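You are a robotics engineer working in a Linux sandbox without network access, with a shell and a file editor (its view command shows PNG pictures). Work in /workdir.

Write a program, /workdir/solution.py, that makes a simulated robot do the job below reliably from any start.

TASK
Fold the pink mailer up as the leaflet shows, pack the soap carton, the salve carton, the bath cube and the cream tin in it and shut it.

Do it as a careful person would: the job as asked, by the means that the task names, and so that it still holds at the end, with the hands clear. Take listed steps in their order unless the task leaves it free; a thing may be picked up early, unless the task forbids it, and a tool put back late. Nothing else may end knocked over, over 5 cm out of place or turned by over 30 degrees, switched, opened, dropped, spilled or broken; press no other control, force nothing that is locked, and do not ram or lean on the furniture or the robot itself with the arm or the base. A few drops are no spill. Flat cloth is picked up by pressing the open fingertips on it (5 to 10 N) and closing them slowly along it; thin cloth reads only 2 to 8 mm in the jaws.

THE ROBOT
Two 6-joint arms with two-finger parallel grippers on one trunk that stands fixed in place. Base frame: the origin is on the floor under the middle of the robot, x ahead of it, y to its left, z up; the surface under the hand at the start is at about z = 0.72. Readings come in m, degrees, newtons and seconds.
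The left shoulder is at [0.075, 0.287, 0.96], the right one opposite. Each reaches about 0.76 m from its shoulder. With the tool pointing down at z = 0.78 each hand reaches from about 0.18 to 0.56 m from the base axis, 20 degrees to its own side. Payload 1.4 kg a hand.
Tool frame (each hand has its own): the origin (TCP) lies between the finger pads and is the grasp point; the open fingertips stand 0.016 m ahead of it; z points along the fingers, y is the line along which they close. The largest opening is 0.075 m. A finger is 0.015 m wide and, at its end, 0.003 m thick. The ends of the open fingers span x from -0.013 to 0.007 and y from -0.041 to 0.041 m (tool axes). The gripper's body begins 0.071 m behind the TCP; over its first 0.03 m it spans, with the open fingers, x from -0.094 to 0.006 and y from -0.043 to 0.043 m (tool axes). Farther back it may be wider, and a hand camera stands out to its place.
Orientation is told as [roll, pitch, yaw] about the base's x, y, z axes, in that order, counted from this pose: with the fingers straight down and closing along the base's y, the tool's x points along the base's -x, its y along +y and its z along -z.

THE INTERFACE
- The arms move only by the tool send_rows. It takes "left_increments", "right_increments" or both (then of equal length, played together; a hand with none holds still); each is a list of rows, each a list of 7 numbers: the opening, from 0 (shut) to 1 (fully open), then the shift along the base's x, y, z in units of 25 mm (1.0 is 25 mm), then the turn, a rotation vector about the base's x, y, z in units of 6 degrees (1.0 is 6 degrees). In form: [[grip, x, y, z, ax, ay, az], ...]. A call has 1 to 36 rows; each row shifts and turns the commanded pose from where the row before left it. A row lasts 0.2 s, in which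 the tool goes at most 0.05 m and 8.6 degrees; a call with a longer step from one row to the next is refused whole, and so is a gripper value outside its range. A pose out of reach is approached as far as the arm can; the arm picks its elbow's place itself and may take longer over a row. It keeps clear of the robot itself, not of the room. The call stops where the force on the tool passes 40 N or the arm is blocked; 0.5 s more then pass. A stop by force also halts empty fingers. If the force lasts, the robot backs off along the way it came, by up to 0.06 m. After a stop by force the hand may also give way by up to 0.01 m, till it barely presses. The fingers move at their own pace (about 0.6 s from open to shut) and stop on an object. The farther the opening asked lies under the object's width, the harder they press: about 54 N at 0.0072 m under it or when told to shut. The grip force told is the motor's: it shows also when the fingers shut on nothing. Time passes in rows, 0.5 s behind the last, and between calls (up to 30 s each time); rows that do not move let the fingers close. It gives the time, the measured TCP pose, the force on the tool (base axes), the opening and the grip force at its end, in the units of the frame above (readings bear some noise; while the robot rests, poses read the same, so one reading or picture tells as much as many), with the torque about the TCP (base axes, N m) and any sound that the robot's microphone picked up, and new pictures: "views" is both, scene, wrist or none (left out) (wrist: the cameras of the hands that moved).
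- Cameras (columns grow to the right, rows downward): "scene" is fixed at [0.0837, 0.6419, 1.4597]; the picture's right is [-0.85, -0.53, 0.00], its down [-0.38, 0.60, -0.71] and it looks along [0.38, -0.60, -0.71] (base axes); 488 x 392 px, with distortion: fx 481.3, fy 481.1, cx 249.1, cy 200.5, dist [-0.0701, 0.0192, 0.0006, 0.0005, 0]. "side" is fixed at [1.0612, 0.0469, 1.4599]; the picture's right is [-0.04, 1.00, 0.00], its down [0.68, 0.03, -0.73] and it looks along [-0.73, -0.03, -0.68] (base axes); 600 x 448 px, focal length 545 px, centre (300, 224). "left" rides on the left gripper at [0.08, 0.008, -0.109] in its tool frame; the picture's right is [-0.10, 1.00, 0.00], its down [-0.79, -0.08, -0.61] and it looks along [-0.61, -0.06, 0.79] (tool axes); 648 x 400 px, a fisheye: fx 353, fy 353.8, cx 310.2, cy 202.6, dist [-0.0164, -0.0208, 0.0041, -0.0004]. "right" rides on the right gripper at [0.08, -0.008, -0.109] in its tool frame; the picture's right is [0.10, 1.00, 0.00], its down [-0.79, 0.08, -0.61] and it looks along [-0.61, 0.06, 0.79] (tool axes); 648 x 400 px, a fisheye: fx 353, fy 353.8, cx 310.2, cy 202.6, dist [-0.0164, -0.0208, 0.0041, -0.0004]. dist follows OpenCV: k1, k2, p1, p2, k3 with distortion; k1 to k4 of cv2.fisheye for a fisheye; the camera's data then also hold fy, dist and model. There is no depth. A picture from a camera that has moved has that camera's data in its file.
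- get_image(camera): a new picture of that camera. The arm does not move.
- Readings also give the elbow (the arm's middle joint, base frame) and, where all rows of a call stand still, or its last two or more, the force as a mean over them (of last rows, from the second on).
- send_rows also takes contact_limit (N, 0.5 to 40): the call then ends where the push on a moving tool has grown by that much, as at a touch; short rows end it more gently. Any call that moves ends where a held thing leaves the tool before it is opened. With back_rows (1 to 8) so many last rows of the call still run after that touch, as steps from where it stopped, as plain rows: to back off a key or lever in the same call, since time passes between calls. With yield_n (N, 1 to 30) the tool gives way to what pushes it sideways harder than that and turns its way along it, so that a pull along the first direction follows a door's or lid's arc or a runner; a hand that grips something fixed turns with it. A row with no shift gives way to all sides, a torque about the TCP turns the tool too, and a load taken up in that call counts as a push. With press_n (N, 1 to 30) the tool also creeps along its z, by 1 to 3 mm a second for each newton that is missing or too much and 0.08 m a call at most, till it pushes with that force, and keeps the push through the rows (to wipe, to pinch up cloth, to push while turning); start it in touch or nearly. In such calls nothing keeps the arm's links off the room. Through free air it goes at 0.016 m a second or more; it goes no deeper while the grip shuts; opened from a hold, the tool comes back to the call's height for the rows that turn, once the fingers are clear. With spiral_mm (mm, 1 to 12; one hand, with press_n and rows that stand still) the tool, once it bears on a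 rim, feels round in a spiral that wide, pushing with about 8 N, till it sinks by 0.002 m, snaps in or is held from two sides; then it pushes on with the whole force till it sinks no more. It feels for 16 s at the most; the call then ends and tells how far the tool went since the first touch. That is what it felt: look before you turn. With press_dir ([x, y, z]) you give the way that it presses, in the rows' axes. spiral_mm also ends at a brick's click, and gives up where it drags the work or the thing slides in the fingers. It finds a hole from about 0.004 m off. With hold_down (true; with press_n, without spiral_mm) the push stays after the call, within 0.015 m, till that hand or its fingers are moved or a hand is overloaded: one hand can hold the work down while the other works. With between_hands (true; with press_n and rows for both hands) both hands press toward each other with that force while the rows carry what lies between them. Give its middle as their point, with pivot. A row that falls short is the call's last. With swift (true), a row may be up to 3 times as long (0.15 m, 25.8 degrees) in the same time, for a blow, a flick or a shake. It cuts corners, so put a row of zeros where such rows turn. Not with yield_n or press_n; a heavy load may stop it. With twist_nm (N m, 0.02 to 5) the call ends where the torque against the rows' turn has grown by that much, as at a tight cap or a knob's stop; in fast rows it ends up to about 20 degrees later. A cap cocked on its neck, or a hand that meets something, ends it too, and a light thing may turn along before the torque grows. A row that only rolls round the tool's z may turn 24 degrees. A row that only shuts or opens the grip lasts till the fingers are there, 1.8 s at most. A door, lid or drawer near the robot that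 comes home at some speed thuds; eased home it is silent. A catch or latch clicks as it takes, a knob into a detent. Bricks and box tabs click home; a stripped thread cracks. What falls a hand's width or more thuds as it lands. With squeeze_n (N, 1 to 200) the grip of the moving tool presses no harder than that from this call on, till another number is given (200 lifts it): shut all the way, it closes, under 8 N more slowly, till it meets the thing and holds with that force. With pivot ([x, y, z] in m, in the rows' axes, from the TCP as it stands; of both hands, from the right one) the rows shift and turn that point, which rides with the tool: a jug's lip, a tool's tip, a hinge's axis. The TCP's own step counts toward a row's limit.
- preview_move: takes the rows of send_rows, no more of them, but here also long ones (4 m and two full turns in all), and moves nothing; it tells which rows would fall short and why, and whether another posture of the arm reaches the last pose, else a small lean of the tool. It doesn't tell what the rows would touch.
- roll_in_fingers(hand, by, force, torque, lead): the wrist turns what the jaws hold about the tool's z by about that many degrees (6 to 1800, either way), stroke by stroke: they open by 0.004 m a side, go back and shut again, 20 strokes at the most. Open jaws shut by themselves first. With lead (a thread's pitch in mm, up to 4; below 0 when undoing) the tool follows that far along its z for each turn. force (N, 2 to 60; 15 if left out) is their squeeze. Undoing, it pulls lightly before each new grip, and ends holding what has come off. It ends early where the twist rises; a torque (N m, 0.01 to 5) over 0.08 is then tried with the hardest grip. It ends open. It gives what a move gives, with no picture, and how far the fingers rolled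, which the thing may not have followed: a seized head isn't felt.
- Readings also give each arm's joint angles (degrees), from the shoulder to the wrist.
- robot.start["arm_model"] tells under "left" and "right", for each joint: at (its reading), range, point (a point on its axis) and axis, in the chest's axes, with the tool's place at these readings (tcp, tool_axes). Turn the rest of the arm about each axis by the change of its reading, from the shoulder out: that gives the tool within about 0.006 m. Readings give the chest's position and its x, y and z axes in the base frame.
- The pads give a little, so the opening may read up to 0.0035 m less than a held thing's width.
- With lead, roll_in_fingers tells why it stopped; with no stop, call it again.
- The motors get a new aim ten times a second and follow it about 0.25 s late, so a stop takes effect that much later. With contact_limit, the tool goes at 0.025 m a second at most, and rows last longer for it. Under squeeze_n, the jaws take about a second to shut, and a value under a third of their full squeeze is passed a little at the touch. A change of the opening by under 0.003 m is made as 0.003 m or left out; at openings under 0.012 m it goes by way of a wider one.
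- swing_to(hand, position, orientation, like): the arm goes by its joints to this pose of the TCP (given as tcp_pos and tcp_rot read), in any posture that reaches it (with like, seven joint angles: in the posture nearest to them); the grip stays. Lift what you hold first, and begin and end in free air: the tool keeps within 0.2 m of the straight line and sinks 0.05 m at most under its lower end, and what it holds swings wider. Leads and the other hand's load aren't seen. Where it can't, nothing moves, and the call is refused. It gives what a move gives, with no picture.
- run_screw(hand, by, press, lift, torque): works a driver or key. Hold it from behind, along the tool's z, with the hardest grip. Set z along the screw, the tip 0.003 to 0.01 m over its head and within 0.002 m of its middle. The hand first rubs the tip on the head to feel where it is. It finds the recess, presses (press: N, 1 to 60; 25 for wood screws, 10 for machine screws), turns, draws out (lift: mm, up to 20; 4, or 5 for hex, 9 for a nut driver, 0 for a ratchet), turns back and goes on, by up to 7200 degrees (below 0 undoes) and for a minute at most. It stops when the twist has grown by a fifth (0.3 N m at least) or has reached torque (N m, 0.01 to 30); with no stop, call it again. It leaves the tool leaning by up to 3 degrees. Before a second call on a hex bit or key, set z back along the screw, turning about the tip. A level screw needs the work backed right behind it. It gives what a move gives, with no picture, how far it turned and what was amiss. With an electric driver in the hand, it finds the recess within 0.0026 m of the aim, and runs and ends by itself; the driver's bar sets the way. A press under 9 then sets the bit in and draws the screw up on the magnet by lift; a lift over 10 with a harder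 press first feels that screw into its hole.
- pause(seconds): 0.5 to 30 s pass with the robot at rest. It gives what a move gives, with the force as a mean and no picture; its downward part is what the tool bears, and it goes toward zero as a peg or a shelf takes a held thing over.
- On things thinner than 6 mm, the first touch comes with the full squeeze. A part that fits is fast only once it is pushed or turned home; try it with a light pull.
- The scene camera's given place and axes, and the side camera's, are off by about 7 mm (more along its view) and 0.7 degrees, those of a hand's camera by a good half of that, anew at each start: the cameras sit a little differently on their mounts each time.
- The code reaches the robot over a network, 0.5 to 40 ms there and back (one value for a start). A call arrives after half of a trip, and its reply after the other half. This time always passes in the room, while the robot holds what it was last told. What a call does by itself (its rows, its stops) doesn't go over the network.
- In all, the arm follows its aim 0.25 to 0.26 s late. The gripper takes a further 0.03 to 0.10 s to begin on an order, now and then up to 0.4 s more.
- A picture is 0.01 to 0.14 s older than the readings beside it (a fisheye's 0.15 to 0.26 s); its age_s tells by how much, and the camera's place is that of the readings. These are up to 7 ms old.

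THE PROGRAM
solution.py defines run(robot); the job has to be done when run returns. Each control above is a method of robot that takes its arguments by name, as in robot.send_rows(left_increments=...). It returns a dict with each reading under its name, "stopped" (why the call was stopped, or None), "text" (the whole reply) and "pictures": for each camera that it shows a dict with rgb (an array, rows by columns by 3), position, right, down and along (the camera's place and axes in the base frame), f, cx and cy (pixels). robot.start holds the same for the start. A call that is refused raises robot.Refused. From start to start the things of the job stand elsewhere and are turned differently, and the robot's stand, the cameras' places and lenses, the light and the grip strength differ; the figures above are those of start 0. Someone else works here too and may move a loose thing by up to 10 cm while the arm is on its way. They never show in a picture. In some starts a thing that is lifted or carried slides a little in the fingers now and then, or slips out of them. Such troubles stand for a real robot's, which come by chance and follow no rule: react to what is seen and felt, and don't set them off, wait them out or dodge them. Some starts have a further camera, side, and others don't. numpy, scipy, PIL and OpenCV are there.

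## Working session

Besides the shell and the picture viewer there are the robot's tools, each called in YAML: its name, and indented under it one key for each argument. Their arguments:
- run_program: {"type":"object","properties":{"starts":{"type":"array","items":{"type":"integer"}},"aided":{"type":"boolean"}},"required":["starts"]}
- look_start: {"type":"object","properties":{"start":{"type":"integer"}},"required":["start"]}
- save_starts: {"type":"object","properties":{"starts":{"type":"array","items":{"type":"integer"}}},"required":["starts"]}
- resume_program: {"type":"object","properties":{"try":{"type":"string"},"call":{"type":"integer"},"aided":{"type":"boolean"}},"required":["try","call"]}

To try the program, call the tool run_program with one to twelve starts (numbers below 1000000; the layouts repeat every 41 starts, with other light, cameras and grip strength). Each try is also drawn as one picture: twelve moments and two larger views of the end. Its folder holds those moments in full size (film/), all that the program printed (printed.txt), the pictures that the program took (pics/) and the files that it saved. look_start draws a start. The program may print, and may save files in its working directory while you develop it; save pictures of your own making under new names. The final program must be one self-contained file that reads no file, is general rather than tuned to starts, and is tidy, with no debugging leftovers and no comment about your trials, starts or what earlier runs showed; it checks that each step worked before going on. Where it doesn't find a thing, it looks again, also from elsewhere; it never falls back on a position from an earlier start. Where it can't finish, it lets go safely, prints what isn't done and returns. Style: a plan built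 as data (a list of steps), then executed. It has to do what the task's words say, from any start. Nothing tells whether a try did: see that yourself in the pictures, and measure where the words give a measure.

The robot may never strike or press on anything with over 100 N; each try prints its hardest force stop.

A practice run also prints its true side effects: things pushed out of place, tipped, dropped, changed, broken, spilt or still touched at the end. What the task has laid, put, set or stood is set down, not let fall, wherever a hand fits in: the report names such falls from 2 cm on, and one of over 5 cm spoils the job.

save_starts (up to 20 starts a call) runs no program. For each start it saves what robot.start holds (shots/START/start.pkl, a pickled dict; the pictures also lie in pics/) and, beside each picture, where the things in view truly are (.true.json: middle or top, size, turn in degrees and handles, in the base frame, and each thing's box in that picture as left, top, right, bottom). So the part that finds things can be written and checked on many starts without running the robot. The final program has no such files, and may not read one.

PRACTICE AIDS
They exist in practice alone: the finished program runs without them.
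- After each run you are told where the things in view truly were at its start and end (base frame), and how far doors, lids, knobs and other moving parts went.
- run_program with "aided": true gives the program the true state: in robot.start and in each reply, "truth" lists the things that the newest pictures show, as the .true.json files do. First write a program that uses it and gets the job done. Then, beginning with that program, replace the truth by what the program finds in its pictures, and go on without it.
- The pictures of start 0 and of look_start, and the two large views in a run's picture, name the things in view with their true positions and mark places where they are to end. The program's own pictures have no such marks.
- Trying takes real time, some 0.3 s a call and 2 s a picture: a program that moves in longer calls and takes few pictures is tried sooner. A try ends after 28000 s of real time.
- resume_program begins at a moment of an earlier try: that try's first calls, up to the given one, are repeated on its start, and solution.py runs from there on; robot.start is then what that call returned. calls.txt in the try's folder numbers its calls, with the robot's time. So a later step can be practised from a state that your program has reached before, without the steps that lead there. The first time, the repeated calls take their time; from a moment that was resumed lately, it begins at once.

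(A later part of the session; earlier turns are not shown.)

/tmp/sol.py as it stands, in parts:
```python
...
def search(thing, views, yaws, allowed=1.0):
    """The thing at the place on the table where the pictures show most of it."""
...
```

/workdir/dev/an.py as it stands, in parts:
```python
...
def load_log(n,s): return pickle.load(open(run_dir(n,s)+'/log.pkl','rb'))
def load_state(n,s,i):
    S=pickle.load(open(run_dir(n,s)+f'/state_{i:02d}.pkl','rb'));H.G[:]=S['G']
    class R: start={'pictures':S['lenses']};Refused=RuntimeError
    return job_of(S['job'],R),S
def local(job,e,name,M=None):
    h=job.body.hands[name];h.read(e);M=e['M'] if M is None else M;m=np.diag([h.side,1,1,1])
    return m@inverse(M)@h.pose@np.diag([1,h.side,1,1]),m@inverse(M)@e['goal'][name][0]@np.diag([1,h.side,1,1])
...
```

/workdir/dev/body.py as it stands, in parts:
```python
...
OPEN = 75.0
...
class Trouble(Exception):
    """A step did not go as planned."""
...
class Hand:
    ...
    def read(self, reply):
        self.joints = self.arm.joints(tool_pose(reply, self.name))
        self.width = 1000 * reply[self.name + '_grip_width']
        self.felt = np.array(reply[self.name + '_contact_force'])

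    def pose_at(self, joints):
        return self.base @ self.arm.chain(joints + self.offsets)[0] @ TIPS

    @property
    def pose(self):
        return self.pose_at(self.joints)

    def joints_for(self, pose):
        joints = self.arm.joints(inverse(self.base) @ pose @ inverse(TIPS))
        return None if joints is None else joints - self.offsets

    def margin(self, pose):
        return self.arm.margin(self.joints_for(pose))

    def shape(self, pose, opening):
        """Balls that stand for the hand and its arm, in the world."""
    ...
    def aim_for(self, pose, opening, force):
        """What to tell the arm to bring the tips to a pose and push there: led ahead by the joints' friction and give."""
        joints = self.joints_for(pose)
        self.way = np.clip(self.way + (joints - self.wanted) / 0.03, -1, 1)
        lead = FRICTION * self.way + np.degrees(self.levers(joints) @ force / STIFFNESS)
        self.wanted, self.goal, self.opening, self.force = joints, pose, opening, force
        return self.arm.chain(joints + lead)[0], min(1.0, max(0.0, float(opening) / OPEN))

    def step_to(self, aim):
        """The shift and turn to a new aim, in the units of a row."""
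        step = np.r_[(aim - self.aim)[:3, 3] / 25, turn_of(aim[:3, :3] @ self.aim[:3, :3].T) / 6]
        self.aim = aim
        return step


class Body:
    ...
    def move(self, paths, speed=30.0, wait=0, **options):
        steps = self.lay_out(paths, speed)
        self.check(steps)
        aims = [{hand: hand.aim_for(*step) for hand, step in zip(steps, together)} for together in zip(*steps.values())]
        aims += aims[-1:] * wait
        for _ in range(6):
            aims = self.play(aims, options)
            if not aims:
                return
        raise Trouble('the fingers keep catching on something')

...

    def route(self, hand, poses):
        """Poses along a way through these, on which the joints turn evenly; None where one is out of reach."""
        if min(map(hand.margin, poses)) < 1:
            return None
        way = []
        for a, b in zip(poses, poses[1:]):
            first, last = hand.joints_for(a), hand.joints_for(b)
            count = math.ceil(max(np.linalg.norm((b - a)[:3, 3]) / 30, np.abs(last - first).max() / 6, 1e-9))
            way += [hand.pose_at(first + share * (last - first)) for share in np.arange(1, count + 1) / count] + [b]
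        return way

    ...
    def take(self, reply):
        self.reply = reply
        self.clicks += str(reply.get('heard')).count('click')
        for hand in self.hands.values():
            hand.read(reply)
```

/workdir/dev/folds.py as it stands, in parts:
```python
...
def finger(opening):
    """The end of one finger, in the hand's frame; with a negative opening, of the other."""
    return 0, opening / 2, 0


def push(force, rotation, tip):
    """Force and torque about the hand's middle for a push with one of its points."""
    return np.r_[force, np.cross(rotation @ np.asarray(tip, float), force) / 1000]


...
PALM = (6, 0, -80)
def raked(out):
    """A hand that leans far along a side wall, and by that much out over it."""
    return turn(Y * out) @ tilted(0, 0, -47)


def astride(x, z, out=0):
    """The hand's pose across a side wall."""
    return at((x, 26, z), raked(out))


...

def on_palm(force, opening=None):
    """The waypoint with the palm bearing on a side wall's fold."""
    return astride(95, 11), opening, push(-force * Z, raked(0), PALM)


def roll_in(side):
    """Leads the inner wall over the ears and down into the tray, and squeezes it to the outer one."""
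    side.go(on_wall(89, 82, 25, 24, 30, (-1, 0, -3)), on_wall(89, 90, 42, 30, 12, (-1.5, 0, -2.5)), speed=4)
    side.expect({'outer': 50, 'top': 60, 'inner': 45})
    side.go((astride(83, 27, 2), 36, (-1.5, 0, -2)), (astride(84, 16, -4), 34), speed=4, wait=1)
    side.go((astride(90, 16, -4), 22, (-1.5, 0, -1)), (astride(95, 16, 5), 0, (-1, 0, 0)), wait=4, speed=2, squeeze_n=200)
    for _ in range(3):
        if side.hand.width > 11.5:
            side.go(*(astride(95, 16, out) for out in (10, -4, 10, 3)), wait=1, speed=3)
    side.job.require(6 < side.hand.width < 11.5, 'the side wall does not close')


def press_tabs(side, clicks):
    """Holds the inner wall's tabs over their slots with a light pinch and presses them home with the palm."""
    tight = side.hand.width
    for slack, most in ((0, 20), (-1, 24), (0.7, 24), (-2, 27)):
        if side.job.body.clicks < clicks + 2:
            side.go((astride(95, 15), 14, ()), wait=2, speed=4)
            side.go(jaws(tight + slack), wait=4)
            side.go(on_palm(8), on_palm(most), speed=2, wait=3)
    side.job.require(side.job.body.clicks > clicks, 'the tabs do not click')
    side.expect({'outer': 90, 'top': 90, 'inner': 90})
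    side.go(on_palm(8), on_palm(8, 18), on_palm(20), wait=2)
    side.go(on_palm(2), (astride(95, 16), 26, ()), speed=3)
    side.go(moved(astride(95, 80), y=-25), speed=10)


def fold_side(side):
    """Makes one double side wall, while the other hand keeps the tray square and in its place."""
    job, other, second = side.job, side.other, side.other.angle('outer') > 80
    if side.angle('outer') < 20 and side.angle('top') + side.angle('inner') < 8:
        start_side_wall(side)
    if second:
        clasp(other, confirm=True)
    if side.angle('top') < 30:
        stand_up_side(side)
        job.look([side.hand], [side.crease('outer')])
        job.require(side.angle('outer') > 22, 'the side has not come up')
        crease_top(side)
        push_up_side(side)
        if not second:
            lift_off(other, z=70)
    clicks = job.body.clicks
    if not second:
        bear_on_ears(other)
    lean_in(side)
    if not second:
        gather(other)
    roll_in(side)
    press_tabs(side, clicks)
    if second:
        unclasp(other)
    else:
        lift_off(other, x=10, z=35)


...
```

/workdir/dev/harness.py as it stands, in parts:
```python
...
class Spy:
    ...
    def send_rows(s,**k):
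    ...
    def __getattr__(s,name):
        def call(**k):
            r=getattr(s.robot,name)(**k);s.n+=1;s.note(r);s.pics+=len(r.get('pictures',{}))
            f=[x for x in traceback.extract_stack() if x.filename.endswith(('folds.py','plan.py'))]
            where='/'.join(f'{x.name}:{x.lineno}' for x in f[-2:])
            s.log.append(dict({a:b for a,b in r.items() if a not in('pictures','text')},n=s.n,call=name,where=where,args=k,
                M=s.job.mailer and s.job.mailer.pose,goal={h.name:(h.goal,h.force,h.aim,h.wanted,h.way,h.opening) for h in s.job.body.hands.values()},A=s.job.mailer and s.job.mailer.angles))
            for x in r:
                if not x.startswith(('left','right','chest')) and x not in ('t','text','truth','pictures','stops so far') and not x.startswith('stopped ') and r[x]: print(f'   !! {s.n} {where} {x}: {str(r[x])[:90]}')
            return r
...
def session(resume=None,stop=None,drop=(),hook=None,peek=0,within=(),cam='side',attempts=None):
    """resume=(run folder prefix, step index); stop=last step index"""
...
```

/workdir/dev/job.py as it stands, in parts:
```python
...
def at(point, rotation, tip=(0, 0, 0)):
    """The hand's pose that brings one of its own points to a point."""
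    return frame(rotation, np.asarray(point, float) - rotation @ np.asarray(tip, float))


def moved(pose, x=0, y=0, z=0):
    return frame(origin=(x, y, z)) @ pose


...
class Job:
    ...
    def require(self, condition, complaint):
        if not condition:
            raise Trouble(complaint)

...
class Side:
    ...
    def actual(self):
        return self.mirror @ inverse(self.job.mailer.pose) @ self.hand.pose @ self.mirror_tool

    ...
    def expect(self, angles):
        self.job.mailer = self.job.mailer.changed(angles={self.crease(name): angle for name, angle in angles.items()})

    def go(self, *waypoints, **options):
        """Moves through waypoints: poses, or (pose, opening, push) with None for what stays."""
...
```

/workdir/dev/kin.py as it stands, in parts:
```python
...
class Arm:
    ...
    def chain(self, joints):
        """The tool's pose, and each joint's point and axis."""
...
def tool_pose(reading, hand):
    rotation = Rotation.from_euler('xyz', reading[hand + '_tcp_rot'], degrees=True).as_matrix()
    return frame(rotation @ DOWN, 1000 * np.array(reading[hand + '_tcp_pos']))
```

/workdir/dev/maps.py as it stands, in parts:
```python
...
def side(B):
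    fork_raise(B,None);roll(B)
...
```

```bash
cd /workdir/dev; cat > /tmp/t.py <<'EOF'
from an import *
job,S=load_state(113,3,6)
for e in load_log(113,3):
    if e['n']>=366 and e['call']=='send_rows' and (e['n']<400 or e['n']>438):
        p,g=local(job,e,'left');print(e['n'],e['where'][-20:],p[:3,3],g[:3,3],e['left_contact_force'],(tool_pose(e,'left')-e['goal']['left'][2])[:3,3],str(e['stopped'])[:160])
EOF
python3 - < /tmp/t.py
```

```text
366 292/bear_on_ears:193 [74.6  3.6 59.3] [70.7  0.  62.3] [-3.2, 1.0, 14.8] [ 28.2 -20.   52.6] None
367 side:293/lean_in:239 [74.7  4.  59.3] [70.7  0.  62.3] [-1.7, 0.2, 14.2] [ 28.6 -19.9  52.6] None
368 side:293/lean_in:240 [74.7  4.1 59.3] [70.7  0.  62.3] [-2.4, 0.5, 13.0] [ 28.7 -19.9  52.6] None
369 _side:295/gather:198 [74.2  0.8 47.8] [68.7 -3.  51.3] [-1.6, 2.7, 15.5] [ 33.5 -18.1  54.5] None
370 side:296/roll_in:250 [73.7  1.1 48. ] [68.7 -3.  51.3] [-0.4, 2.4, 15.4] [ 33.8 -18.6  54.6] None
373 side:296/roll_in:250 [73.4  1.  48.1] [68.7 -3.  51.3] [-0.9, 1.9, 14.3] [ 33.7 -18.9  54.7] None
376 side:296/roll_in:252 [73.3  1.  48. ] [68.7 -3.  51.3] [-0.2, 1.3, 15.4] [ 33.7 -19.   54.6] None
379 side:296/roll_in:252 [73.2  1.  48. ] [68.7 -3.  51.3] [0.1, 1.8, 14.6] [ 33.7 -19.1  54.6] None
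382 side:296/roll_in:253 [72.5  1.1 48.4] [68.7 -3.  51.3] [-0.5, 2.0, 15.2] [ 33.8 -19.7  55. ] None
385 side:296/roll_in:253 [72.   1.  48.4] [68.7 -3.  51.3] [-0.1, 0.8, 13.8] [ 33.7 -20.2  55. ] None
388 e:297/press_tabs:265 [72.   1.  48.3] [68.7 -3.  51.3] [0.2, 1.2, 13.7] [ 33.7 -20.2  54.9] None
391 e:297/press_tabs:266 [68.5  2.4 54.5] [68.7 -3.  51.3] [0.4, -0.9, 0.3] [ 35.2 -23.4  60.6] stopped in row 2 (right hand): the held thing left the tool; the commanded pose is now the measured one
394 e:297/press_tabs:266 [69.8  2.6 52.3] [68.7 -3.  51.3] [0.3, 0.2, 0.4] [ 35.3 -22.3  58.6] stopped in row 2 (right hand): the held thing left the tool; the commanded pose is now the measured one
397 e:297/press_tabs:266 [69.7  2.9 52.9] [68.7 -3.  51.3] [0.1, 0.5, -0.4] [ 35.6 -22.3  59.1] None
439 e:297/press_tabs:272 [69.6  2.8 53.6] [68.7 -3.  51.3] [-1.2, 0.0, -0.3] [ 35.6 -22.4  59.8] None
442 side:301/lift_off:26 [ 55.2  33.6 147.2] [78.7 -3.  86.3] [2.8, 0.1, -2.0] [ 32.8 -23.2  49.9] None
443 carry_out:298 [112.5  14.1 180.1] [197.7  30.3 170. ] [-6.5, 1.2, -1.0] [-17.2 -84.1   5.2] None
444 carry_out:305 [112.5  13.5 181.2] [112.5  14.1 180.1] [-1.6, 0.3, -0.4] [-0.5  0.1  1.1] None
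445 carry_out:305 [112.5  13.6 181.1] [112.5  14.1 180.1] [-2.3, -0.1, -0.2] [-0.5  0.1  1.1] None
446 carry_out:305 [112.4  13.7 181.2] [112.5  14.1 180.1] [-3.1, 1.4, -0.3] [-0.4  0.   1.1] None
447  [112.4  13.7 181.2] [112.5  14.1 180.1] [-2.6, -0.6, 0.3] [-0.4  0.   1.1] None
448  [112.4  13.7 181.2] [112.5  14.1 180.1] [-2.4, 0.6, -0.6] [-0.4  0.   1.1] None
449  [112.4  13.8 181.2] [112.5  14.1 180.1] [-3.2, -0.5, 0.3] [-0.3  0.   1.1] None
```

```bash
cd /workdir/dev; python3 - <<'EOF'
s=open('body.py').read()
a=s.index('        for _ in range(6):\n            aims = self.play'); b=s.index('    def route(')
s=s[:a]+'''        idle = {hand: (hand.aim, hand.grip) for hand in self.hands.values() if hand not in paths}
        for _ in range(6):
            aims = self.play(aims, options)
            if not aims:
                return
            if idle:
                self.play([idle], {})
        raise Trouble('the fingers keep catching on something')

    def play(self, aims, options):
        """Sends the aims as rows. Gives those that are left if the fingers' loss of a passing touch has stopped them."""
        rows = []
        for index, together in enumerate(aims):
            new = {hand: (grip, hand.step_to(aim)) for hand, (aim, grip) in together.items()}
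            parts = math.ceil(max(max(np.linalg.norm(step[:3]) / 1.95, np.linalg.norm(step[3:]) / 1.4, 1e-9)
                                  for _, step in new.values()))
            rows += [(index, {hand: [grip, *(step / parts).tolist()] for hand, (grip, step) in new.items()})] * parts
        for first in range(0, len(rows), 36):
            call = rows[first:first + 36]
            reply = self.robot.send_rows(views='none', **options,
                                         **{hand.name + '_increments': [row[hand] for _, row in call] for hand in aims[0]})
            self.take(reply)
            if reply['stopped'] or any('out of reach' in key for key in reply):
                halted = list(self.hands.values() if reply['stopped'] else aims[0])
                for hand in halted:
                    hand.aim = tool_pose(reply, hand.name)
                lost = re.search(r'row (\\d+).*held thing left', str(reply['stopped']))
                index = call[min(int(lost[1]), len(call)) - 1][0] if lost else None
                if lost and all(grip > 0 or hand.width > 1.2 for hand, (_, grip) in aims[index].items()):
                    return aims[index:]
                for hand in halted:
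                    hand.goal, hand.wanted, hand.force = hand.pose, hand.joints, np.zeros(6)
                raise Trouble(f'a move was stopped: {reply["stopped"] or "out of reach"}')
        return []

'''+s[b:]
s=s.replace("        return self.arm.chain(joints + lead)[0], min(1.0, max(0.0, float(opening) / OPEN))\n","        return self.arm.chain(joints + lead)[0], self.grip\n")
s=s.replace('''    def joints_for(self, pose):''','''    @property
    def grip(self):
        return min(1.0, max(0.0, float(self.opening) / OPEN))

    def joints_for(self, pose):''')
open('body.py','w').write(s)
s=open('folds.py').read()
a=s.index('def press_tabs'); b=s.index('def fold_side')
s=s[:a]+'''def press_tabs(side, clicks):
    """Bears on the fold with the palm while the fingers bring the inner wall's tabs over their slots, till they click."""
    for force in (18, 21, 24, 26):
        if side.job.body.clicks < clicks + 2:
            side.go((astride(95, 15), 15, (-1, 0, 0)), wait=2, speed=4)
            side.go(on_palm(6), on_palm(force - 4), speed=2, wait=1)
            side.go(on_palm(force - 4, 0), wait=4)
            side.go(on_palm(force), on_palm(force), on_palm(force, 15), wait=4)
    side.job.require(side.job.body.clicks > clicks, 'the tabs do not click')
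    side.expect({'outer': 90, 'top': 90, 'inner': 90})
    side.go(on_palm(22, 16), wait=2)
    side.go(on_palm(2), (astride(95, 16), 26, ()), speed=3)
    side.go(moved(astride(95, 80), y=-25), speed=10)


'''+s[b:]
open('folds.py','w').write(s)
EOF
cat > ../solution.py <<'EOF'
import sys; sys.path.insert(0,'/workdir/dev')
from harness import *
run=session(resume=('088_start3',6),stop=7,attempts=1,peek=12,within=('roll_in','press_tabs'),cam='side scene')
EOF
```

```text
(no output)
```

resume_program:
  try: "088_start3"
  call: 337
  aided: true

```text
start 3: the program ran to its end; ended at 814 s after 107 calls; force stops 0; side effects: none; picture: runs/114_start3/film.png
truly, at the start (base frame, m): pink mailer middle [0.449, 0.122, 0.721], turned -95.0 degrees; soap carton middle [0.391, 0.396, 0.73], turned -108.0 degrees; pink mailer inside top [0.453, 0.121, 0.723], turned -95.0 degrees; salve carton middle [0.347, -0.232, 0.73], turned -91.0 degrees; bath cube middle [0.456, 0.406, 0.731], turned -93.0 degrees; cream tin middle [0.476, -0.248, 0.729], turned -112.0 degrees; pink mailer right front ear middle [0.356, 0.011, 0.721], turned to -0.0 degrees (shut 90.0, open 0.0); pink mailer right inner wall middle [0.431, -0.069, 0.721], turned to 0.0 degrees (shut 90.0, open 0.0); pink mailer right wall top middle [0.434, -0.037, 0.721], turned to 0.0 degrees (shut 90.0, open 0.0); pink mailer right outer wall middle [0.437, -0.005, 0.721], turned to -0.0 degrees (shut 90.0, open 0.0); pink mailer right back ear middle [0.519, -0.004, 0.721], turned to 0.0 degrees (shut 90.0, open 0.0); pink mailer front wall middle [0.367, 0.13, 0.721], turned to 0.0 degrees (shut 90.0, open 0.0); pink mailer back wall middle [0.532, 0.114, 0.721], turned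 to -0.0 degrees (shut 90.0, open 0.0); pink mailer right lid wing middle [0.603, -0.002, 0.721], turned to 0.0 degrees (shut 90.0, open 0.0); pink mailer left front ear middle [0.379, 0.248, 0.721], turned to -0.0 degrees (shut 90.0, open 0.0); pink mailer lid middle [0.613, 0.106, 0.721], turned to -0.0 degrees (shut 90.0, open 0.0)
truly, at the end (base frame, m): pink mailer middle [0.422, -0.003, 0.721], turned -92.0 degrees; soap carton middle [0.353, 0.423, 0.73], turned -108.0 degrees; pink mailer inside top [0.426, -0.003, 0.723], turned -92.0 degrees; salve carton middle [0.352, -0.366, 0.73], turned -121.0 degrees; bath cube middle [0.456, 0.406, 0.731], turned -93.0 degrees; cream tin middle [0.512, -0.354, 0.729], turned -110.0 degrees; pink mailer right lid wing middle [0.493, -0.113, 0.831], turned to -1.2 degrees (shut 90.0, open 0.0); pink mailer left lid wing middle [0.499, 0.103, 0.831], turned to 0.1 degrees (shut 90.0, open 0.0); pink mailer right wall top middle [0.418, -0.136, 0.77], turned to 55.6 degrees (shut 90.0, open 0.0); pink mailer right inner wall middle [0.419, -0.107, 0.78], turned to 59.9 degrees (shut 90.0, open 0.0); pink mailer left inner wall middle [0.428, 0.188, 0.729], turned to 13.3 degrees (shut 90.0, open 0.0); pink mailer left back ear middle [0.461, 0.095, 0.753], turned to 79.3 degrees (shut 90.0, open 0.0); pink mailer right back ear middle [0.455, -0.103, 0.753], turned to 80.4 degrees (shut 90.0, open 0.0); pink mailer right outer wall middle [0.419, -0.119, 0.744], turned to 51.8 degrees (shut 90.0, open 0.0); pink mailer left wall top middle [0.427, 0.157, 0.722], turned to -0.5 degrees (shut 90.0, open 0.0); pink mailer left front ear middle [0.391, 0.097, 0.752], turned to 80.5 degrees (shut 90.0, open 0.0)
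truly, parts that move: pink mailer right front ear turns from 90 (shut) to 0 (open) degrees: -0 at the start, -0 to 91.7 on the way, 89.3 at the end; pink mailer right inner wall turns from 90 (shut) to 0 (open) degrees: 0 at the start, 0 to 111.2 on the way, 59.9 at the end; pink mailer right wall top turns from 90 (shut) to 0 (open) degrees: 0 at the start, -0.4 to 107.4 on the way, 55.6 at the end; pink mailer right outer wall turns from 90 (shut) to 0 (open) degrees: -0 at the start, -0 to 90 on the way, 51.8 at the end; pink mailer right back ear turns from 90 (shut) to 0 (open) degrees: 0 at the start, 0 to 94.5 on the way, 80.4 at the end; pink mailer front wall turns from 90 (shut) to 0 (open) degrees: 0 at the start, 0 to 82.4 on the way, 82.4 at the end; pink mailer back wall turns from 90 (shut) to 0 (open) degrees: -0 at the start, -0 to 91.5 on the way, 83 at the end; pink mailer right lid wing turns from 90 (shut) to 0 (open) degrees: 0 at the start, -3.1 to 0 on the way, -1.2 at the end
resumed 088_start3 6
fold the right side wall: the tabs do not click
STOPPED could not fold the right side wall
end [6] call 444 t 814 real 322 cpu 5 pics 55
```

```bash
cd /workdir; cat $(ls -d runs/* | tail -1)/out.txt | cut -c1-190 | tail -n +5
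```

```text
  365 look l at [425.  -4. -91.] moved [ 0.7  0.7 -0.2] ERR [1.3 1.  0.8] | Rtop 55~55
    370 roll_in:250 12/12 r [86.8 30.  43.7] w 31.9 N 2 BOX [-0.  2.  0.] RFear 89 Rinner 53 Rtop 78 Router 86 RBear 89 front 76 back 69 LFear 82 Linner 13 LBear 80
    373 roll_in:252 8/8 r [84.6 29.  19.2] w 33.0 Rinner 58 Rtop 97 Router 90 back 91
    376 roll_in:253 11/11 r [94.6 28.4 20.7] w 9.0 N 50 BOX [-2.  1.  0.] Rinner 111 Rtop 69 LFear 85 LBear 84
    379 press_tabs:264 4/4 r [89.6 25.7 17.1] w 15.1 Rinner 106
    382 press_tabs:265 6/6 r [93.4 24.1 12.4] w 15.1
    385 press_tabs:266 5/5 r [95.1 24.4 12.1] w 8.4 N 50 BOX [-4.  2.  0.] Rinner 111 LFear 87 LBear 87
    388 press_tabs:267 8/8 r [93.  23.4 11.3] w 15.4 Rinner 101 Rtop 72
    391 press_tabs:264 7/7 r [90.1 25.6 14.8] w 15.4
    394 press_tabs:265 6/6 r [91.7 22.9 11.3] w 15.1 N 2
    397 press_tabs:266 5/5 r [93.  22.9 11.5] w 8.4 N 50 Rinner 111 Rtop 70
    400 press_tabs:267 8/8 r [91.  22.7 10.3] w 16.8 N 15 Rinner 97 Rtop 74
   !! 403 fold_side:297/press_tabs:264 stopped: stopped in row 7 (right hand): the held thing left the tool; the commanded pose is now the
    403 press_tabs:264 8/8 r [90.9 22.7 14.7] w 15.1 Rinner 102 Rtop 72 LFear 83 LBear 80
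    406 press_tabs:264 2/2 l [72.   2.1 48. ] w 21.6
    409 press_tabs:264 2/2 r [90.7 23.  15. ] w 15.1
    412 press_tabs:265 7/7 r [93.9 20.4 10.1] w 15.4 N 2
    415 press_tabs:266 5/5 r [96.2 20.5  9.9] w 8.4 N 50 Rinner 110
    418 press_tabs:267 8/8 r [95.7 18.4  8.1] w 15.4 Rinner 105
    421 press_tabs:264 9/9 r [91.4 24.3 15.3] w 15.4
    424 press_tabs:265 8/8 r [95.7 19.7  8.2] w 15.4
    427 press_tabs:266 5/5 r [96.7 20.2  8.6] w 8.4 N 50 Rinner 110
    430 press_tabs:267 8/8 r [96.  16.7  3.6] w 16.5 N 15 Rinner 97 Rtop 74
fold the right side wall: the tabs do not click
  444 look lr at [425.   1. -91.] moved [ 0.3  4.6 -0.1] ERR [0.2 0.3 0.8] Router 72(52) Rinner 43(60) | front 82~83 back 83~81
STOPPED could not fold the right side wall
end [6] call 444 t 814 real 322 cpu 5 pics 55
```

```bash
cd /workdir/dev; cat > /tmp/t.py <<'EOF'
from an import *
for n in (103,104,105,106):
  L=load_log(n,3);lim=200;print(n);o=[];last=None
  for e in L:
    if e['call']=='send_rows' and 'right_increments' in e['args']:
        lim=e['args'].get('squeeze_n',lim);g=[round(r[0]*75,1) for r in e['args']['right_increments']]
        if min(g)<20 and e['right_grip_width']>0.003:
            s=f"{g[0]}..{g[-1]}x{len(g)}/{'*' if 'squeeze_n' in e['args'] else ''}{lim}>{e['right_grip_width']*1000:.1f}/{e['right_grasp_force']:.0f}"+('!' if e['stopped'] else '')
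            o.append(s)
  print('  '.join(o)[:1500])
EOF
python3 - < /tmp/t.py
```

```text
103
34.8..0.0x10/*200>8.7/50  15.0..15.0x3/200>15.1/1  15.0..15.0x13/200>15.1/2  15.0..15.0x4/200>15.4/2  0.0..0.0x5/*6>14.8/4  0.0..0.0x5/6>15.1/4  0.0..0.0x5/6>15.1/5  0.0..0.0x4/6>15.1/6  0.0..0.0x4/6>14.3/1!  0.0..0.0x3/*200>9.0/50
104
30.3..0.0x8/*200>8.4/36  14.0..14.0x3/200>13.7/1  14.0..14.0x3/200>14.0/2  14.0..14.0x3/200>14.0/2  14.0..14.0x3/200>14.0/2  0.0..0.0x5/*7>8.4/25  0.0..0.0x5/7>8.4/26  0.0..0.0x5/7>8.4/26  0.0..0.0x4/7>8.7/26
105
30.3..0.0x8/*200>8.7/35  13.0..13.0x3/200>11.8/5  13.0..13.0x9/200>11.5/4  13.0..13.0x4/200>11.5/4  13.0..13.0x4/200>11.8/1  13.0..13.0x4/200>11.8/3  0.0..0.0x5/*9>11.2/7  0.0..0.0x4/9>11.2/7  0.0..0.0x4/9>11.2/7
106
40.4..0.0x14/*200>8.4/36  15.0..15.0x3/*200>15.4/0  0.0..0.0x5/*8>11.2/5  0.0..0.0x5/8>9.0/6  0.0..0.0x2/8>9.0/8  0.0..0.0x2/8>9.2/7  0.0..0.0x2/8>9.2/8  0.0..0.0x2/8>9.2/8  0.0..0.0x10/8>9.2/8  15.0..15.0x3/*200>15.4/0  0.0..0.0x5/*10>8.7/28  0.0..0.0x5/10>8.7/28  0.0..0.0x2/10>8.7/28  0.0..0.0x2/10>8.7/28  0.0..0.0x2/10>8.7/28  0.0..0.0x2/10>8.7/28  0.0..0.0x10/10>8.7/28  15.0..15.0x3/*200>14.6/1  0.0..0.0x5/*8>9.0/11  0.0..0.0x5/8>9.0/8  0.0..0.0x2/8>9.0/9  0.0..0.0x2/8>9.0/9  0.0..0.0x2/8>9.2/9  0.0..0.0x2/8>9.2/9  0.0..0.0x10/8>9.2/9  15.0..15.0x3/*200>15.4/1  0.0..0.0x5/*13>8.4/28  0.0..0.0x5/13>8.7/28  0.0..0.0x2/13>8.7/28  0.0..0.0x2/13>8.7/28  0.0..0.0x2/13>8.7/27  0.0..0.0x2/13>8.7/29  0.0..0.0x10/13>8.7/28  0.0..0.0x3/*200>8.4/28
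```

```bash
cd /workdir/dev; python3 - <<'EOF'
s=open('folds.py').read()
a=s.index('def on_palm'); b=s.index('def roll_in')
s=s[:a]+s[b:]
a=s.index('def press_tabs'); b=s.index('def fold_side')
s=s[:a]+'''def press_tabs(side, clicks):
    """Bears on the fold with the palm while one fingertip keeps the inner wall's tabs over their slots, till they click."""
    def bearing(z, down, outward, opening=13):
        rotation, tip = raked(-3), finger(opening)
        force = push((-1.7 - outward / 5, 0, -down), rotation, PALM) + push(outward * X, rotation, tip)
        return at((face, 26, z), rotation, tip), opening, force

    for down, outward in ((22, 7), (25, 9), (27, 7), (27, 11)):
        if side.job.body.clicks < clicks + 2:
            face = side.actual[0, 3] - 4.5
            side.go(bearing(16, 0, outward), wait=3, speed=4)
            side.go(bearing(12, 6, outward), bearing(11, down, outward), speed=2, wait=3)
            if side.job.body.clicks < clicks + 2:
                side.go(bearing(16, 0, 4), (astride(face + 4.5, 16), 0, ()), speed=4, wait=3)
    side.job.require(side.job.body.clicks > clicks, 'the tabs do not click')
    side.expect({'outer': 90, 'top': 90, 'inner': 90})
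    side.go(bearing(11, 22, 2, 16), wait=2)
    side.go(bearing(11, 2, 1, 16), (astride(face + 4.5, 16), 26, ()), speed=3)
    side.go(moved(astride(face + 4.5, 80), y=-25), speed=10)


'''+s[b:]
open('folds.py','w').write(s)
EOF
cat > ../solution.py <<'EOF'
import sys; sys.path.insert(0,'/workdir/dev')
from harness import *
run=session(resume=('088_start3',6),stop=7,attempts=1,peek=5,within=('press_tabs',),cam='side scene')
EOF
```

```text
(no output)
```

resume_program:
  try: "088_start3"
  call: 337
  aided: true

```text
start 3: the program ran to its end; ended at 886 s after 137 calls; force stops 0; side effects: none; picture: runs/115_start3/film.png
truly, at the start (base frame, m): pink mailer middle [0.449, 0.122, 0.721], turned -95.0 degrees; soap carton middle [0.391, 0.396, 0.73], turned -108.0 degrees; pink mailer inside top [0.453, 0.121, 0.723], turned -95.0 degrees; salve carton middle [0.347, -0.232, 0.73], turned -91.0 degrees; bath cube middle [0.456, 0.406, 0.731], turned -93.0 degrees; cream tin middle [0.476, -0.248, 0.729], turned -112.0 degrees; pink mailer right front ear middle [0.356, 0.011, 0.721], turned to -0.0 degrees (shut 90.0, open 0.0); pink mailer right inner wall middle [0.431, -0.069, 0.721], turned to 0.0 degrees (shut 90.0, open 0.0); pink mailer right wall top middle [0.434, -0.037, 0.721], turned to 0.0 degrees (shut 90.0, open 0.0); pink mailer right outer wall middle [0.437, -0.005, 0.721], turned to -0.0 degrees (shut 90.0, open 0.0); pink mailer right back ear middle [0.519, -0.004, 0.721], turned to 0.0 degrees (shut 90.0, open 0.0); pink mailer front wall middle [0.367, 0.13, 0.721], turned to 0.0 degrees (shut 90.0, open 0.0); pink mailer back wall middle [0.532, 0.114, 0.721], turned to -0.0 degrees (shut 90.0,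 open 0.0); pink mailer right lid wing middle [0.603, -0.002, 0.721], turned to 0.0 degrees (shut 90.0, open 0.0); pink mailer left front ear middle [0.379, 0.248, 0.721], turned to -0.0 degrees (shut 90.0, open 0.0); pink mailer lid middle [0.613, 0.106, 0.721], turned to -0.0 degrees (shut 90.0, open 0.0)
truly, at the end (base frame, m): pink mailer middle [0.421, -0.006, 0.721], turned -91.0 degrees; soap carton middle [0.353, 0.423, 0.73], turned -108.0 degrees; pink mailer inside top [0.425, -0.006, 0.723], turned -91.0 degrees; salve carton middle [0.352, -0.366, 0.73], turned -121.0 degrees; bath cube middle [0.456, 0.406, 0.731], turned -93.0 degrees; cream tin middle [0.512, -0.354, 0.729], turned -110.0 degrees; pink mailer right lid wing middle [0.476, -0.115, 0.833], turned to -1.3 degrees (shut 90.0, open 0.0); pink mailer left lid wing middle [0.479, 0.101, 0.833], turned to 0.0 degrees (shut 90.0, open 0.0); pink mailer left wall top middle [0.423, 0.089, 0.779], turned to 93.8 degrees (shut 90.0, open 0.0); pink mailer right wall top middle [0.419, -0.101, 0.779], turned to 94.7 degrees (shut 90.0, open 0.0); pink mailer left outer wall middle [0.423, 0.092, 0.751], turned to 89.5 degrees (shut 90.0, open 0.0); pink mailer right outer wall middle [0.419, -0.105, 0.751], turned to 89.6 degrees (shut 90.0, open 0.0); pink mailer left inner wall middle [0.423, 0.085, 0.751], turned to 85.8 degrees (shut 90.0, open 0.0); pink mailer right inner wall middle [0.42, -0.098, 0.75], turned to 85.7 degrees (shut 90.0, open 0.0); pink mailer tuck flap middle [0.479, -0.007, 0.91], turned to -0.0 degrees (shut 90.0, open 0.0); pink mailer lid middle [0.477, -0.007, 0.832], turned to -0.5 degrees (shut 90.0, open 0.0)
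truly, parts that move: pink mailer right front ear turns from 90 (shut) to 0 (open) degrees: -0 at the start, -0 to 92 on the way, 89.5 at the end; pink mailer right inner wall turns from 90 (shut) to 0 (open) degrees: 0 at the start, 0 to 110.7 on the way, 85.7 at the end; pink mailer right wall top turns from 90 (shut) to 0 (open) degrees: 0 at the start, -0.4 to 107.7 on the way, 94.7 at the end; pink mailer right outer wall turns from 90 (shut) to 0 (open) degrees: -0 at the start, -0 to 90 on the way, 89.6 at the end; pink mailer right back ear turns from 90 (shut) to 0 (open) degrees: 0 at the start, 0 to 94.9 on the way, 89.5 at the end; pink mailer front wall turns from 90 (shut) to 0 (open) degrees: 0 at the start, 0 to 89.2 on the way, 89.2 at the end; pink mailer back wall turns from 90 (shut) to 0 (open) degrees: -0 at the start, -0 to 89.2 on the way, 89.2 at the end; pink mailer right lid wing turns from 90 (shut) to 0 (open) degrees: 0 at the start, -2.6 to 0 on the way, -1.3 at the end
resumed 088_start3 6
end [8] call 474 t 886 real 480 cpu 12 pics 62
```

```bash
cd /workdir; cat $(ls -d runs/* | tail -1)/out.txt | cut -c1-160 | tail -n +5
```

```text
  365 look l at [424.  -4. -91.] moved [ 0.6  0.2 -0.2] ERR [1.2 0.6 0.8] | Rtop 56~55
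   !! 370 fold_side:297/roll_in:245 stopped: stopped in row 12 (right hand): the held thing left the tool; the commanded pose is now th
   !! 375 fold_side:298/press_tabs:265 heard: click, click
    375 press_tabs:265 5/6 r [104.2  25.3  15.6] w 13.2 BOX [ 2.  0. -1.] RFear 90 Rinner 100 Rtop 80 Router 90 RBear 90 front 76 back 86 LFear 82 Linner 13 LBe
    378 press_tabs:265 6/6 r [104.2  25.3  15.6] w 13.2
    381 press_tabs:266 5/10 r [106.4  21.7   8.2] w 13.4 N 3 Rinner 86 Rtop 94
    384 press_tabs:266 10/10 r [108.9  19.    5.1] w 13.4 N 3
    387 press_tabs:271 4/4 r [104.3  19.3   6.1] w 16.5
    390 press_tabs:272 5/8 r [99.2 23.9 10.2] w 16.5
    393 press_tabs:272 8/8 r [97.3 22.9 12.9] w 26.0
    396 press_tabs:273 5/7 r [92.9  5.6 60.6] w 26.0
    399 press_tabs:273 7/7 r [93.1 -2.1 79.3] w 26.0
  408 look lr at [424.  -3. -91.] moved [0.1 1.  0.4] ERR [1.  3.6 1.3] Router 87(90) | Rinner 85~90 Rtop 94~90 RBear 89~88 front 87~89 back 87~88
[7] call 408 t 783 real 219: fold the left side wall (left)
  412 look r at [424.  -6. -91.] moved [-0.1 -3.3 -0.3] ERR [0.8 0.3 1. ]
  418 look l at [423.  -2. -91.] moved [-0.9  2.2  0.2] ERR [1.  1.1 0.3]
  424 look l at [424.  -3. -90.] moved [-0.1  0.5  0.5] ERR [1.4 0.5 0.8] Louter 44(89) | LFear 89~86
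   !! 441 fold_side:298/press_tabs:265 heard: click, click
    441 press_tabs:265 5/6 l [101.   30.5  16.2] w 12.9 BOX [-1. -0. -1.] front 88 LFear 90 Ltop 81 Louter 90 Linner 99 LBear 90
    444 press_tabs:265 6/6 l [101.   30.6  16.2] w 12.9
    447 press_tabs:266 5/10 l [102.9  28.9  12.3] w 12.9 Ltop 94 Linner 87
    450 press_tabs:266 10/10 l [106.5  24.5   6.4] w 13.2 N 3
    453 press_tabs:271 4/4 l [100.   26.9  10.9] w 16.5
    456 press_tabs:272 5/8 l [96.4 30.7 14.8] w 16.2
    459 press_tabs:272 8/8 l [95.2 28.  14.4] w 26.0
    462 press_tabs:273 5/7 l [94.7  8.9 59.4] w 26.0
    465 press_tabs:273 7/7 l [96.5  0.2 77.7] w 26.0
  474 look lr at [424.  -3. -91.] moved [ 0.7  0.4 -0.2] ERR [ 1.1 -0.1  0.6] Louter 89(90) | Ltop 94~90 Linner 86~90 LBear 90~88
end [8] call 474 t 886 real 480 cpu 12 pics 62
```

```bash
cd /workdir/dev; cat sight.py
```

```text
from things import *

# ---------------------------------------------------------------- seeing
# Colours are told by red = log(R / G), blue = log(B / G) and the brightest channel.

COLOURS = {
    'mailer': (lambda r, b, light: (r > 0.11) & (b > -0.1 - 0.15 * r) & (b < 0.1) & (light > np.where(r > 0.33, 48, 75)), (1, -1, 0)),
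    'mat': (lambda r, b, light: (r < -0.04) & (b < -0.06) & (b > -0.31) & (light > 30), None),
    'soap carton': (lambda r, b, light: (r < 0.03) & (r > -0.3) & (b < -0.33) & (light > 50), (0.6, 0.6, -1)),
    'salve carton': (lambda r, b, light: (r > 0.03) & (b < -0.3 - 0.7 * r) & (light > 80), (1, 0, -0.8)),
    'bath cube': (lambda r, b, light: (r > 0.05) & (b > 0.11) & (light > 70), (0.3, -1, 0.8)),
    'cream tin': (lambda r, b, light: (r < 0.02) & (b > 0.05) & (light > 70), (0, -0.4, 1)),
}
GOODS = tuple(COLOURS)[2:]


class View:
    """A picture, its camera's pose in the world and how well that is known (mm, degrees)."""

    def __init__(self, picture, pose, doubt, balls=(), hand=None):
        self.picture, self.pose, self.doubt, self.hand = picture, pose, doubt, hand
        self.grain = 1.25 * max(pose[2, 3], 150) / picture['f']
        self.rgb = picture['rgb'].astype(np.float32)
        soft = cv2.GaussianBlur(self.rgb, (0, 0), 0.8)
        logs, light = np.log(soft + 6), soft.max(-1)
        self.masks = {name: test(logs[..., 0] - logs[..., 1], logs[..., 2] - logs[..., 1], light)
                      for name, (test, _) in COLOURS.items()}
        robot = (light < 85).astype(np.uint8)
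        for *centre, radius in balls:
            far = np.linalg.norm(centre - pose[:3, 3])
            if (centre - pose[:3, 3]) @ pose[:3, 2] > 0.4 * far:
                cv2.circle(robot, self.pixels(centre).astype(int).tolist(), int(picture['f'] * (radius + 14) / far), 1, -1)
        self.robot, self.glare, self.known = robot > 0, soft.min(-1) > 200, {}

    def corrected(self, by):
        view = copy.copy(self)
        view.pose = shifted(self.pose, by)
        return view

    def pixels(self, points):
        return project(self.picture, self.pose, points)

    def evidence(self, name):
        """1 where a thing shows, -1 where it does not, 0 where something may hide it."""
        if name not in self.known:
            hidden = self.robot & ~self.masks['mat']
            hidden |= self.glare if name in GOODS else np.any([self.masks[other] for other in GOODS], 0)
            self.known[name] = np.where(self.masks[name], 1, np.where(hidden, 0, -1)).astype(np.float32)
        return self.known[name]

    def draw(self, thing):
        mask = np.zeros(self.rgb.shape[:2], np.uint8)
        form = thing.form
        corners = np.round(16 * self.pixels(thing.place(form.loops, form.loop_part))).astype(np.int32)
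        for loop in np.split(corners, form.loop_ends):
            cv2.fillPoly(mask, [loop], 255, shift=4)
        return mask

    def agreement(self, thing):
        """The areas (square mm) in the thing's outline that show it, and that show something else."""
        inside = self.evidence(thing.name)[self.draw(thing) > 0]
        return self.grain ** 2 * np.array([np.count_nonzero(inside > 0), np.count_nonzero(inside < 0)])

    def match_edges(self, thing, reach):
        """The rim points on the thing's outline, its normals there, and the pixels where the picture has that edge."""
        form = thing.form
        rim = thing.place(form.rim, form.rim_part)
        spots = self.pixels(rim)
        along = unit(self.pixels(thing.place(form.rim + form.along, form.rim_part)) - spots)
        normals = np.c_[along[:, 1], -along[:, 0]]
        ahead, behind, far_ahead, far_behind = sample(
            self.draw(thing), spots + np.array([1.5, -1.5, 4, -4])[:, None, None] * normals, 128)
        normals[ahead > behind] *= -1
        twins = self.pixels(thing.place(form.rim + np.outer(form.across, Z), form.rim_part))
        keep = np.flatnonzero((np.minimum(ahead, behind) < 60) & (np.maximum(ahead, behind) > 200)
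                              & (np.minimum(far_ahead, far_behind) < 30) & (((twins - spots) * normals).sum(1) <= 0))
        if not len(keep):
            return keep, rim[keep], normals[keep], spots[keep]
        steps = np.arange(-reach - 3, reach + 3.1, 0.5)
        line = spots[keep, None] + steps[:, None] * normals[keep, None]
        signal = sample(self.rgb @ np.array(COLOURS[thing.name][1], np.float32), line)
        shows = sample(self.evidence(thing.name), line)
        drop = np.where((shows[:, :-12] > 0.5) & (shows[:, 12:] < -0.5), signal[:, 4:-8] - signal[:, 8:-4], 0)
        steps, rows = steps[6:-6], np.arange(len(keep))
        best = (np.minimum(drop, 0.2 * drop + 24) / (1 + (steps / reach) ** 2)).argmax(1)
        window = np.clip(best[:, None] + np.arange(-3, 4), 0, len(steps) - 1)
        weights = np.maximum(drop[rows[:, None], window] - 0.5 * drop[rows, best][:, None], 0) + 1e-9
        found = spots[keep] + ((weights * steps[window]).sum(1) / weights.sum(1))[:, None] * normals[keep]
        strong = drop[rows, best] > 10
        return keep[strong], rim[keep[strong]], normals[keep[strong]], found[strong]

    def equations(self, thing, reach):
        """How far the outline is off at each edge point, and how that changes with the thing and with the camera."""
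        reach = max(3, round(reach / self.grain))
        index, points, normals, found = self.match_edges(thing, reach)
        spots, form = self.pixels(points), thing.form
        slope = np.stack([((self.pixels(points + 0.1 * axis) - spots) * normals).sum(1) / 0.1 for axis in (X, Y, Z)], 1)

        def turning(centre):
            return np.radians(np.cross(points - centre, slope))

        columns = [slope[:, 0], slope[:, 1], turning(thing.pose[:3, 3])[:, 2]]
        for number, crease in enumerate(form.creases):
            (_, point, axis, _), pose = form.parts[crease], thing.part_poses[number + 1]
            columns.append(turning(carry(pose, (*point, CARD / 2))) @ pose[:3, :3] @ axis
                           * form.carries[form.rim_part[index], number])
        misses = ((found - spots) * normals).sum(1)
        weights = 0.7 / np.sqrt(1 + (5 * misses / reach) ** 2) / max(1.0, reach / 8)
        return (weights[:, None] * np.stack(columns, 1), -weights[:, None] * np.c_[slope, turning(self.pose[:3, 3])],
                weights * misses)


def shifted(pose, six):
    """A pose moved along and turned about the world's axes, round its own origin."""
    return frame(turn(six[3:]) @ pose[:3, :3], pose[:3, 3] + six[:3])


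def fit(thing, views, doubt, reaches):
    """Fits a thing's outline to the pictures, within the doubts on its x, y, yaw and creases and on the cameras.

    Gives the thing, each camera's correction, and the inverse covariance of all that.
    """
    count = len(doubt)
    prior = 1 / np.concatenate([doubt] + [np.repeat(view.doubt, 3) for view in views]) ** 2
    change, now = np.zeros(len(prior)), thing
    for reach in reaches:
        normal, pull = np.diag(prior), -prior * change
        for number, view in enumerate(views):
            own = np.r_[:count, count + 6 * number:count + 6 * number + 6]
            by_thing, by_camera, misses = view.corrected(change[own[count:]]).equations(now, reach)
            slopes = np.c_[by_thing, by_camera]
            normal[np.ix_(own, own)] += slopes.T @ slopes
            pull[own] += slopes.T @ misses
        change += np.linalg.solve(normal, pull)
        now = thing.changed(shifted(thing.pose, np.r_[change[:2], 0, 0, 0, change[2]]),
                            {name: thing.angles[name] + by for name, by in zip(thing.form.creases, change[3:count])})
    return now, change[count:].reshape(-1, 6), normal


def agreement(thing, views):
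    return sum(view.agreement(thing) for view in views)


def merit(thing, views):
    return agreement(thing, views) @ [1, -1] / len(views)


CELL = 5.0
GROUND = np.stack(np.meshgrid(np.arange(100, 900, CELL), np.arange(-650, 650, CELL), indexing='ij'), -1)


def from_above(views, image, height):
    """Each view's image laid out on the level plane at that height."""
    plane = np.dstack([GROUND, np.full(GROUND.shape[:2], height)])
    return np.array([sample(image(view), view.pixels(plane)) for view in views])


def search(thing, views, yaws, allowed=1.0):
    """The thing at the place on the table where the pictures show most of it."""
    local = carry(inverse(thing.pose), thing.points)
    base = thing.pose[2, 3]
    levels = np.round(local[:, 2] / 20) * 20
    layers = {level: from_above(views, lambda view: view.evidence(thing.name), base + level).sum(0)
              for level in np.unique(levels)}
    if thing.name in GOODS:
        layers = {level: layer - 0.7 * cv2.blur(layer, (19, 19)) for level, layer in layers.items()}
    half, best = int(np.hypot(*local[:, :2].T).max() / CELL) + 1, []
    for yaw in yaws:
        cells = np.round(carry(on_table(0, 0, yaw), local)[:, :2] / CELL).astype(int) + half
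        score = 0
        for level, layer in layers.items():
            kernel = np.zeros((2 * half + 1, 2 * half + 1), np.float32)
            np.add.at(kernel, tuple(cells[levels == level].T), 1)
            score = score + cv2.filter2D(layer, -1, kernel, borderType=cv2.BORDER_CONSTANT)
        score = np.where(allowed, score, -1e9)
        best.append((score.max(), yaw, *GROUND[np.unravel_index(score.argmax(), score.shape)]))
    _, yaw, x, y = max(best)
    return thing.changed(on_table(x, y, yaw, base))


def near(point, radius):
    return np.linalg.norm(GROUND - point[:2], axis=-1) < radius


def try_angles(thing, views, creases):
    """The thing with these creases bent as suits the pictures best; in doubt they stay."""
    for crease in creases:
        options = [thing] + [thing.changed(angles={crease: angle}) for angle in range(-10, 131, 10)]
        thing = max(options, key=lambda option: merit(option, views) - 60 * (option is not options[0])
                    - abs(option.angles[crease] - options[0].angles[crease]))
    return thing


def follow(expected, views, loose=()):
    """Fits the mailer near where it is expected, or anywhere if it is not there. Gives it and the cameras' corrections."""
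    doubt = [12, 12, 5] + [25 if crease in loose else 3 for crease in BLANK.creases]

    def settle(guess, rounds):
        guess = fit(guess, views, np.minimum(doubt, 12), (20, 14, 10))[0]
        for _ in range(rounds):
            guess = try_angles(guess, views, loose)
        guess = guess.changed(angles={name: angle for name, angle in expected.angles.items() if name not in loose})
        return fit(guess, views, doubt, (14, 10, 7, 5, 4, 3, 3))[:2]

    found = settle(expected, 1)
    right, wrong = agreement(found[0], views)
    if wrong > 0.06 * right:
        yaws = yaw_of(expected.pose) + np.arange(-60, 61, 5)
        guesses = search(expected, views, yaws, near(expected.pose[:3, 3], 150)), try_angles(expected, views, loose)
        best = max((settle(guess, 2) for guess in guesses), key=lambda result: merit(result[0], views))
        if merit(best[0], views) > merit(found[0], views) + 0.02 * right / len(views):
            return best
    return found


SIZES = {'soap carton': (62, 42, 20), 'salve carton': (68, 22, 20), 'bath cube': (36, 36, 22), 'cream tin': (44, 0, 19)}
FORMS = {name: solid(*size) for name, size in SIZES.items()}


def find_item(item, views, allowed):
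    """The item where the pictures show it within that part of the table, or None."""
    round_ = not SIZES[item.name][1]
    item = search(item, views, [0] if round_ else range(0, 180, 10), allowed)
    item, corrections, _ = fit(item, views, [10, 10, 0.01 if round_ else 15], (10, 7, 5, 4, 3, 3))
    areas = np.array([view.corrected(by).agreement(item) for view, by in zip(views, corrections)])
    shown = (areas[:, 0] > 250) & (areas[:, 0] > areas[:, 1])
    missed = (areas[:, 1] > 500) & (areas[:, 1] > 4 * areas[:, 0])
    return item if shown.sum() > missed.sum() else None


def map_table(views, blank):
    """The mat's near edge, where the free room behind the blank ends, and the mat's right and left edge."""
    mat = from_above(views, lambda view: view.masks['mat'].astype(np.float32), 0).sum(0) > 0.5
    free = mat.astype(np.uint8)
    for x, y in np.round((blank.points[:, :2] - GROUND[0, 0]) / CELL).astype(int):
        cv2.circle(free, (int(y), int(x)), 3, 1, -1)
    labels = cv2.connectedComponents(cv2.morphologyEx(free, cv2.MORPH_OPEN, np.ones((5, 5))))[1]
    row, column = np.round((blank.pose[:2, 3] - GROUND[0, 0]) / CELL).astype(int)
    free = labels == labels[row, column]
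    xs, ys, mat = GROUND[:, 0, 0], GROUND[0, :, 1], mat & free
    begins = np.percentile(xs[mat.argmax(0)][mat.any(0)], 30)
    right, left = ys[mat.sum(0) > 20][[0, -1]]
    free = cv2.morphologyEx(free.astype(np.uint8), cv2.MORPH_CLOSE, np.ones((15, 15)))
    free[-1] = 0
    ends = xs[row + free[row:].argmin(0)][np.abs(ys - blank.pose[1, 3]) < 160]
    return begins, np.percentile(ends, 25), right, left
```

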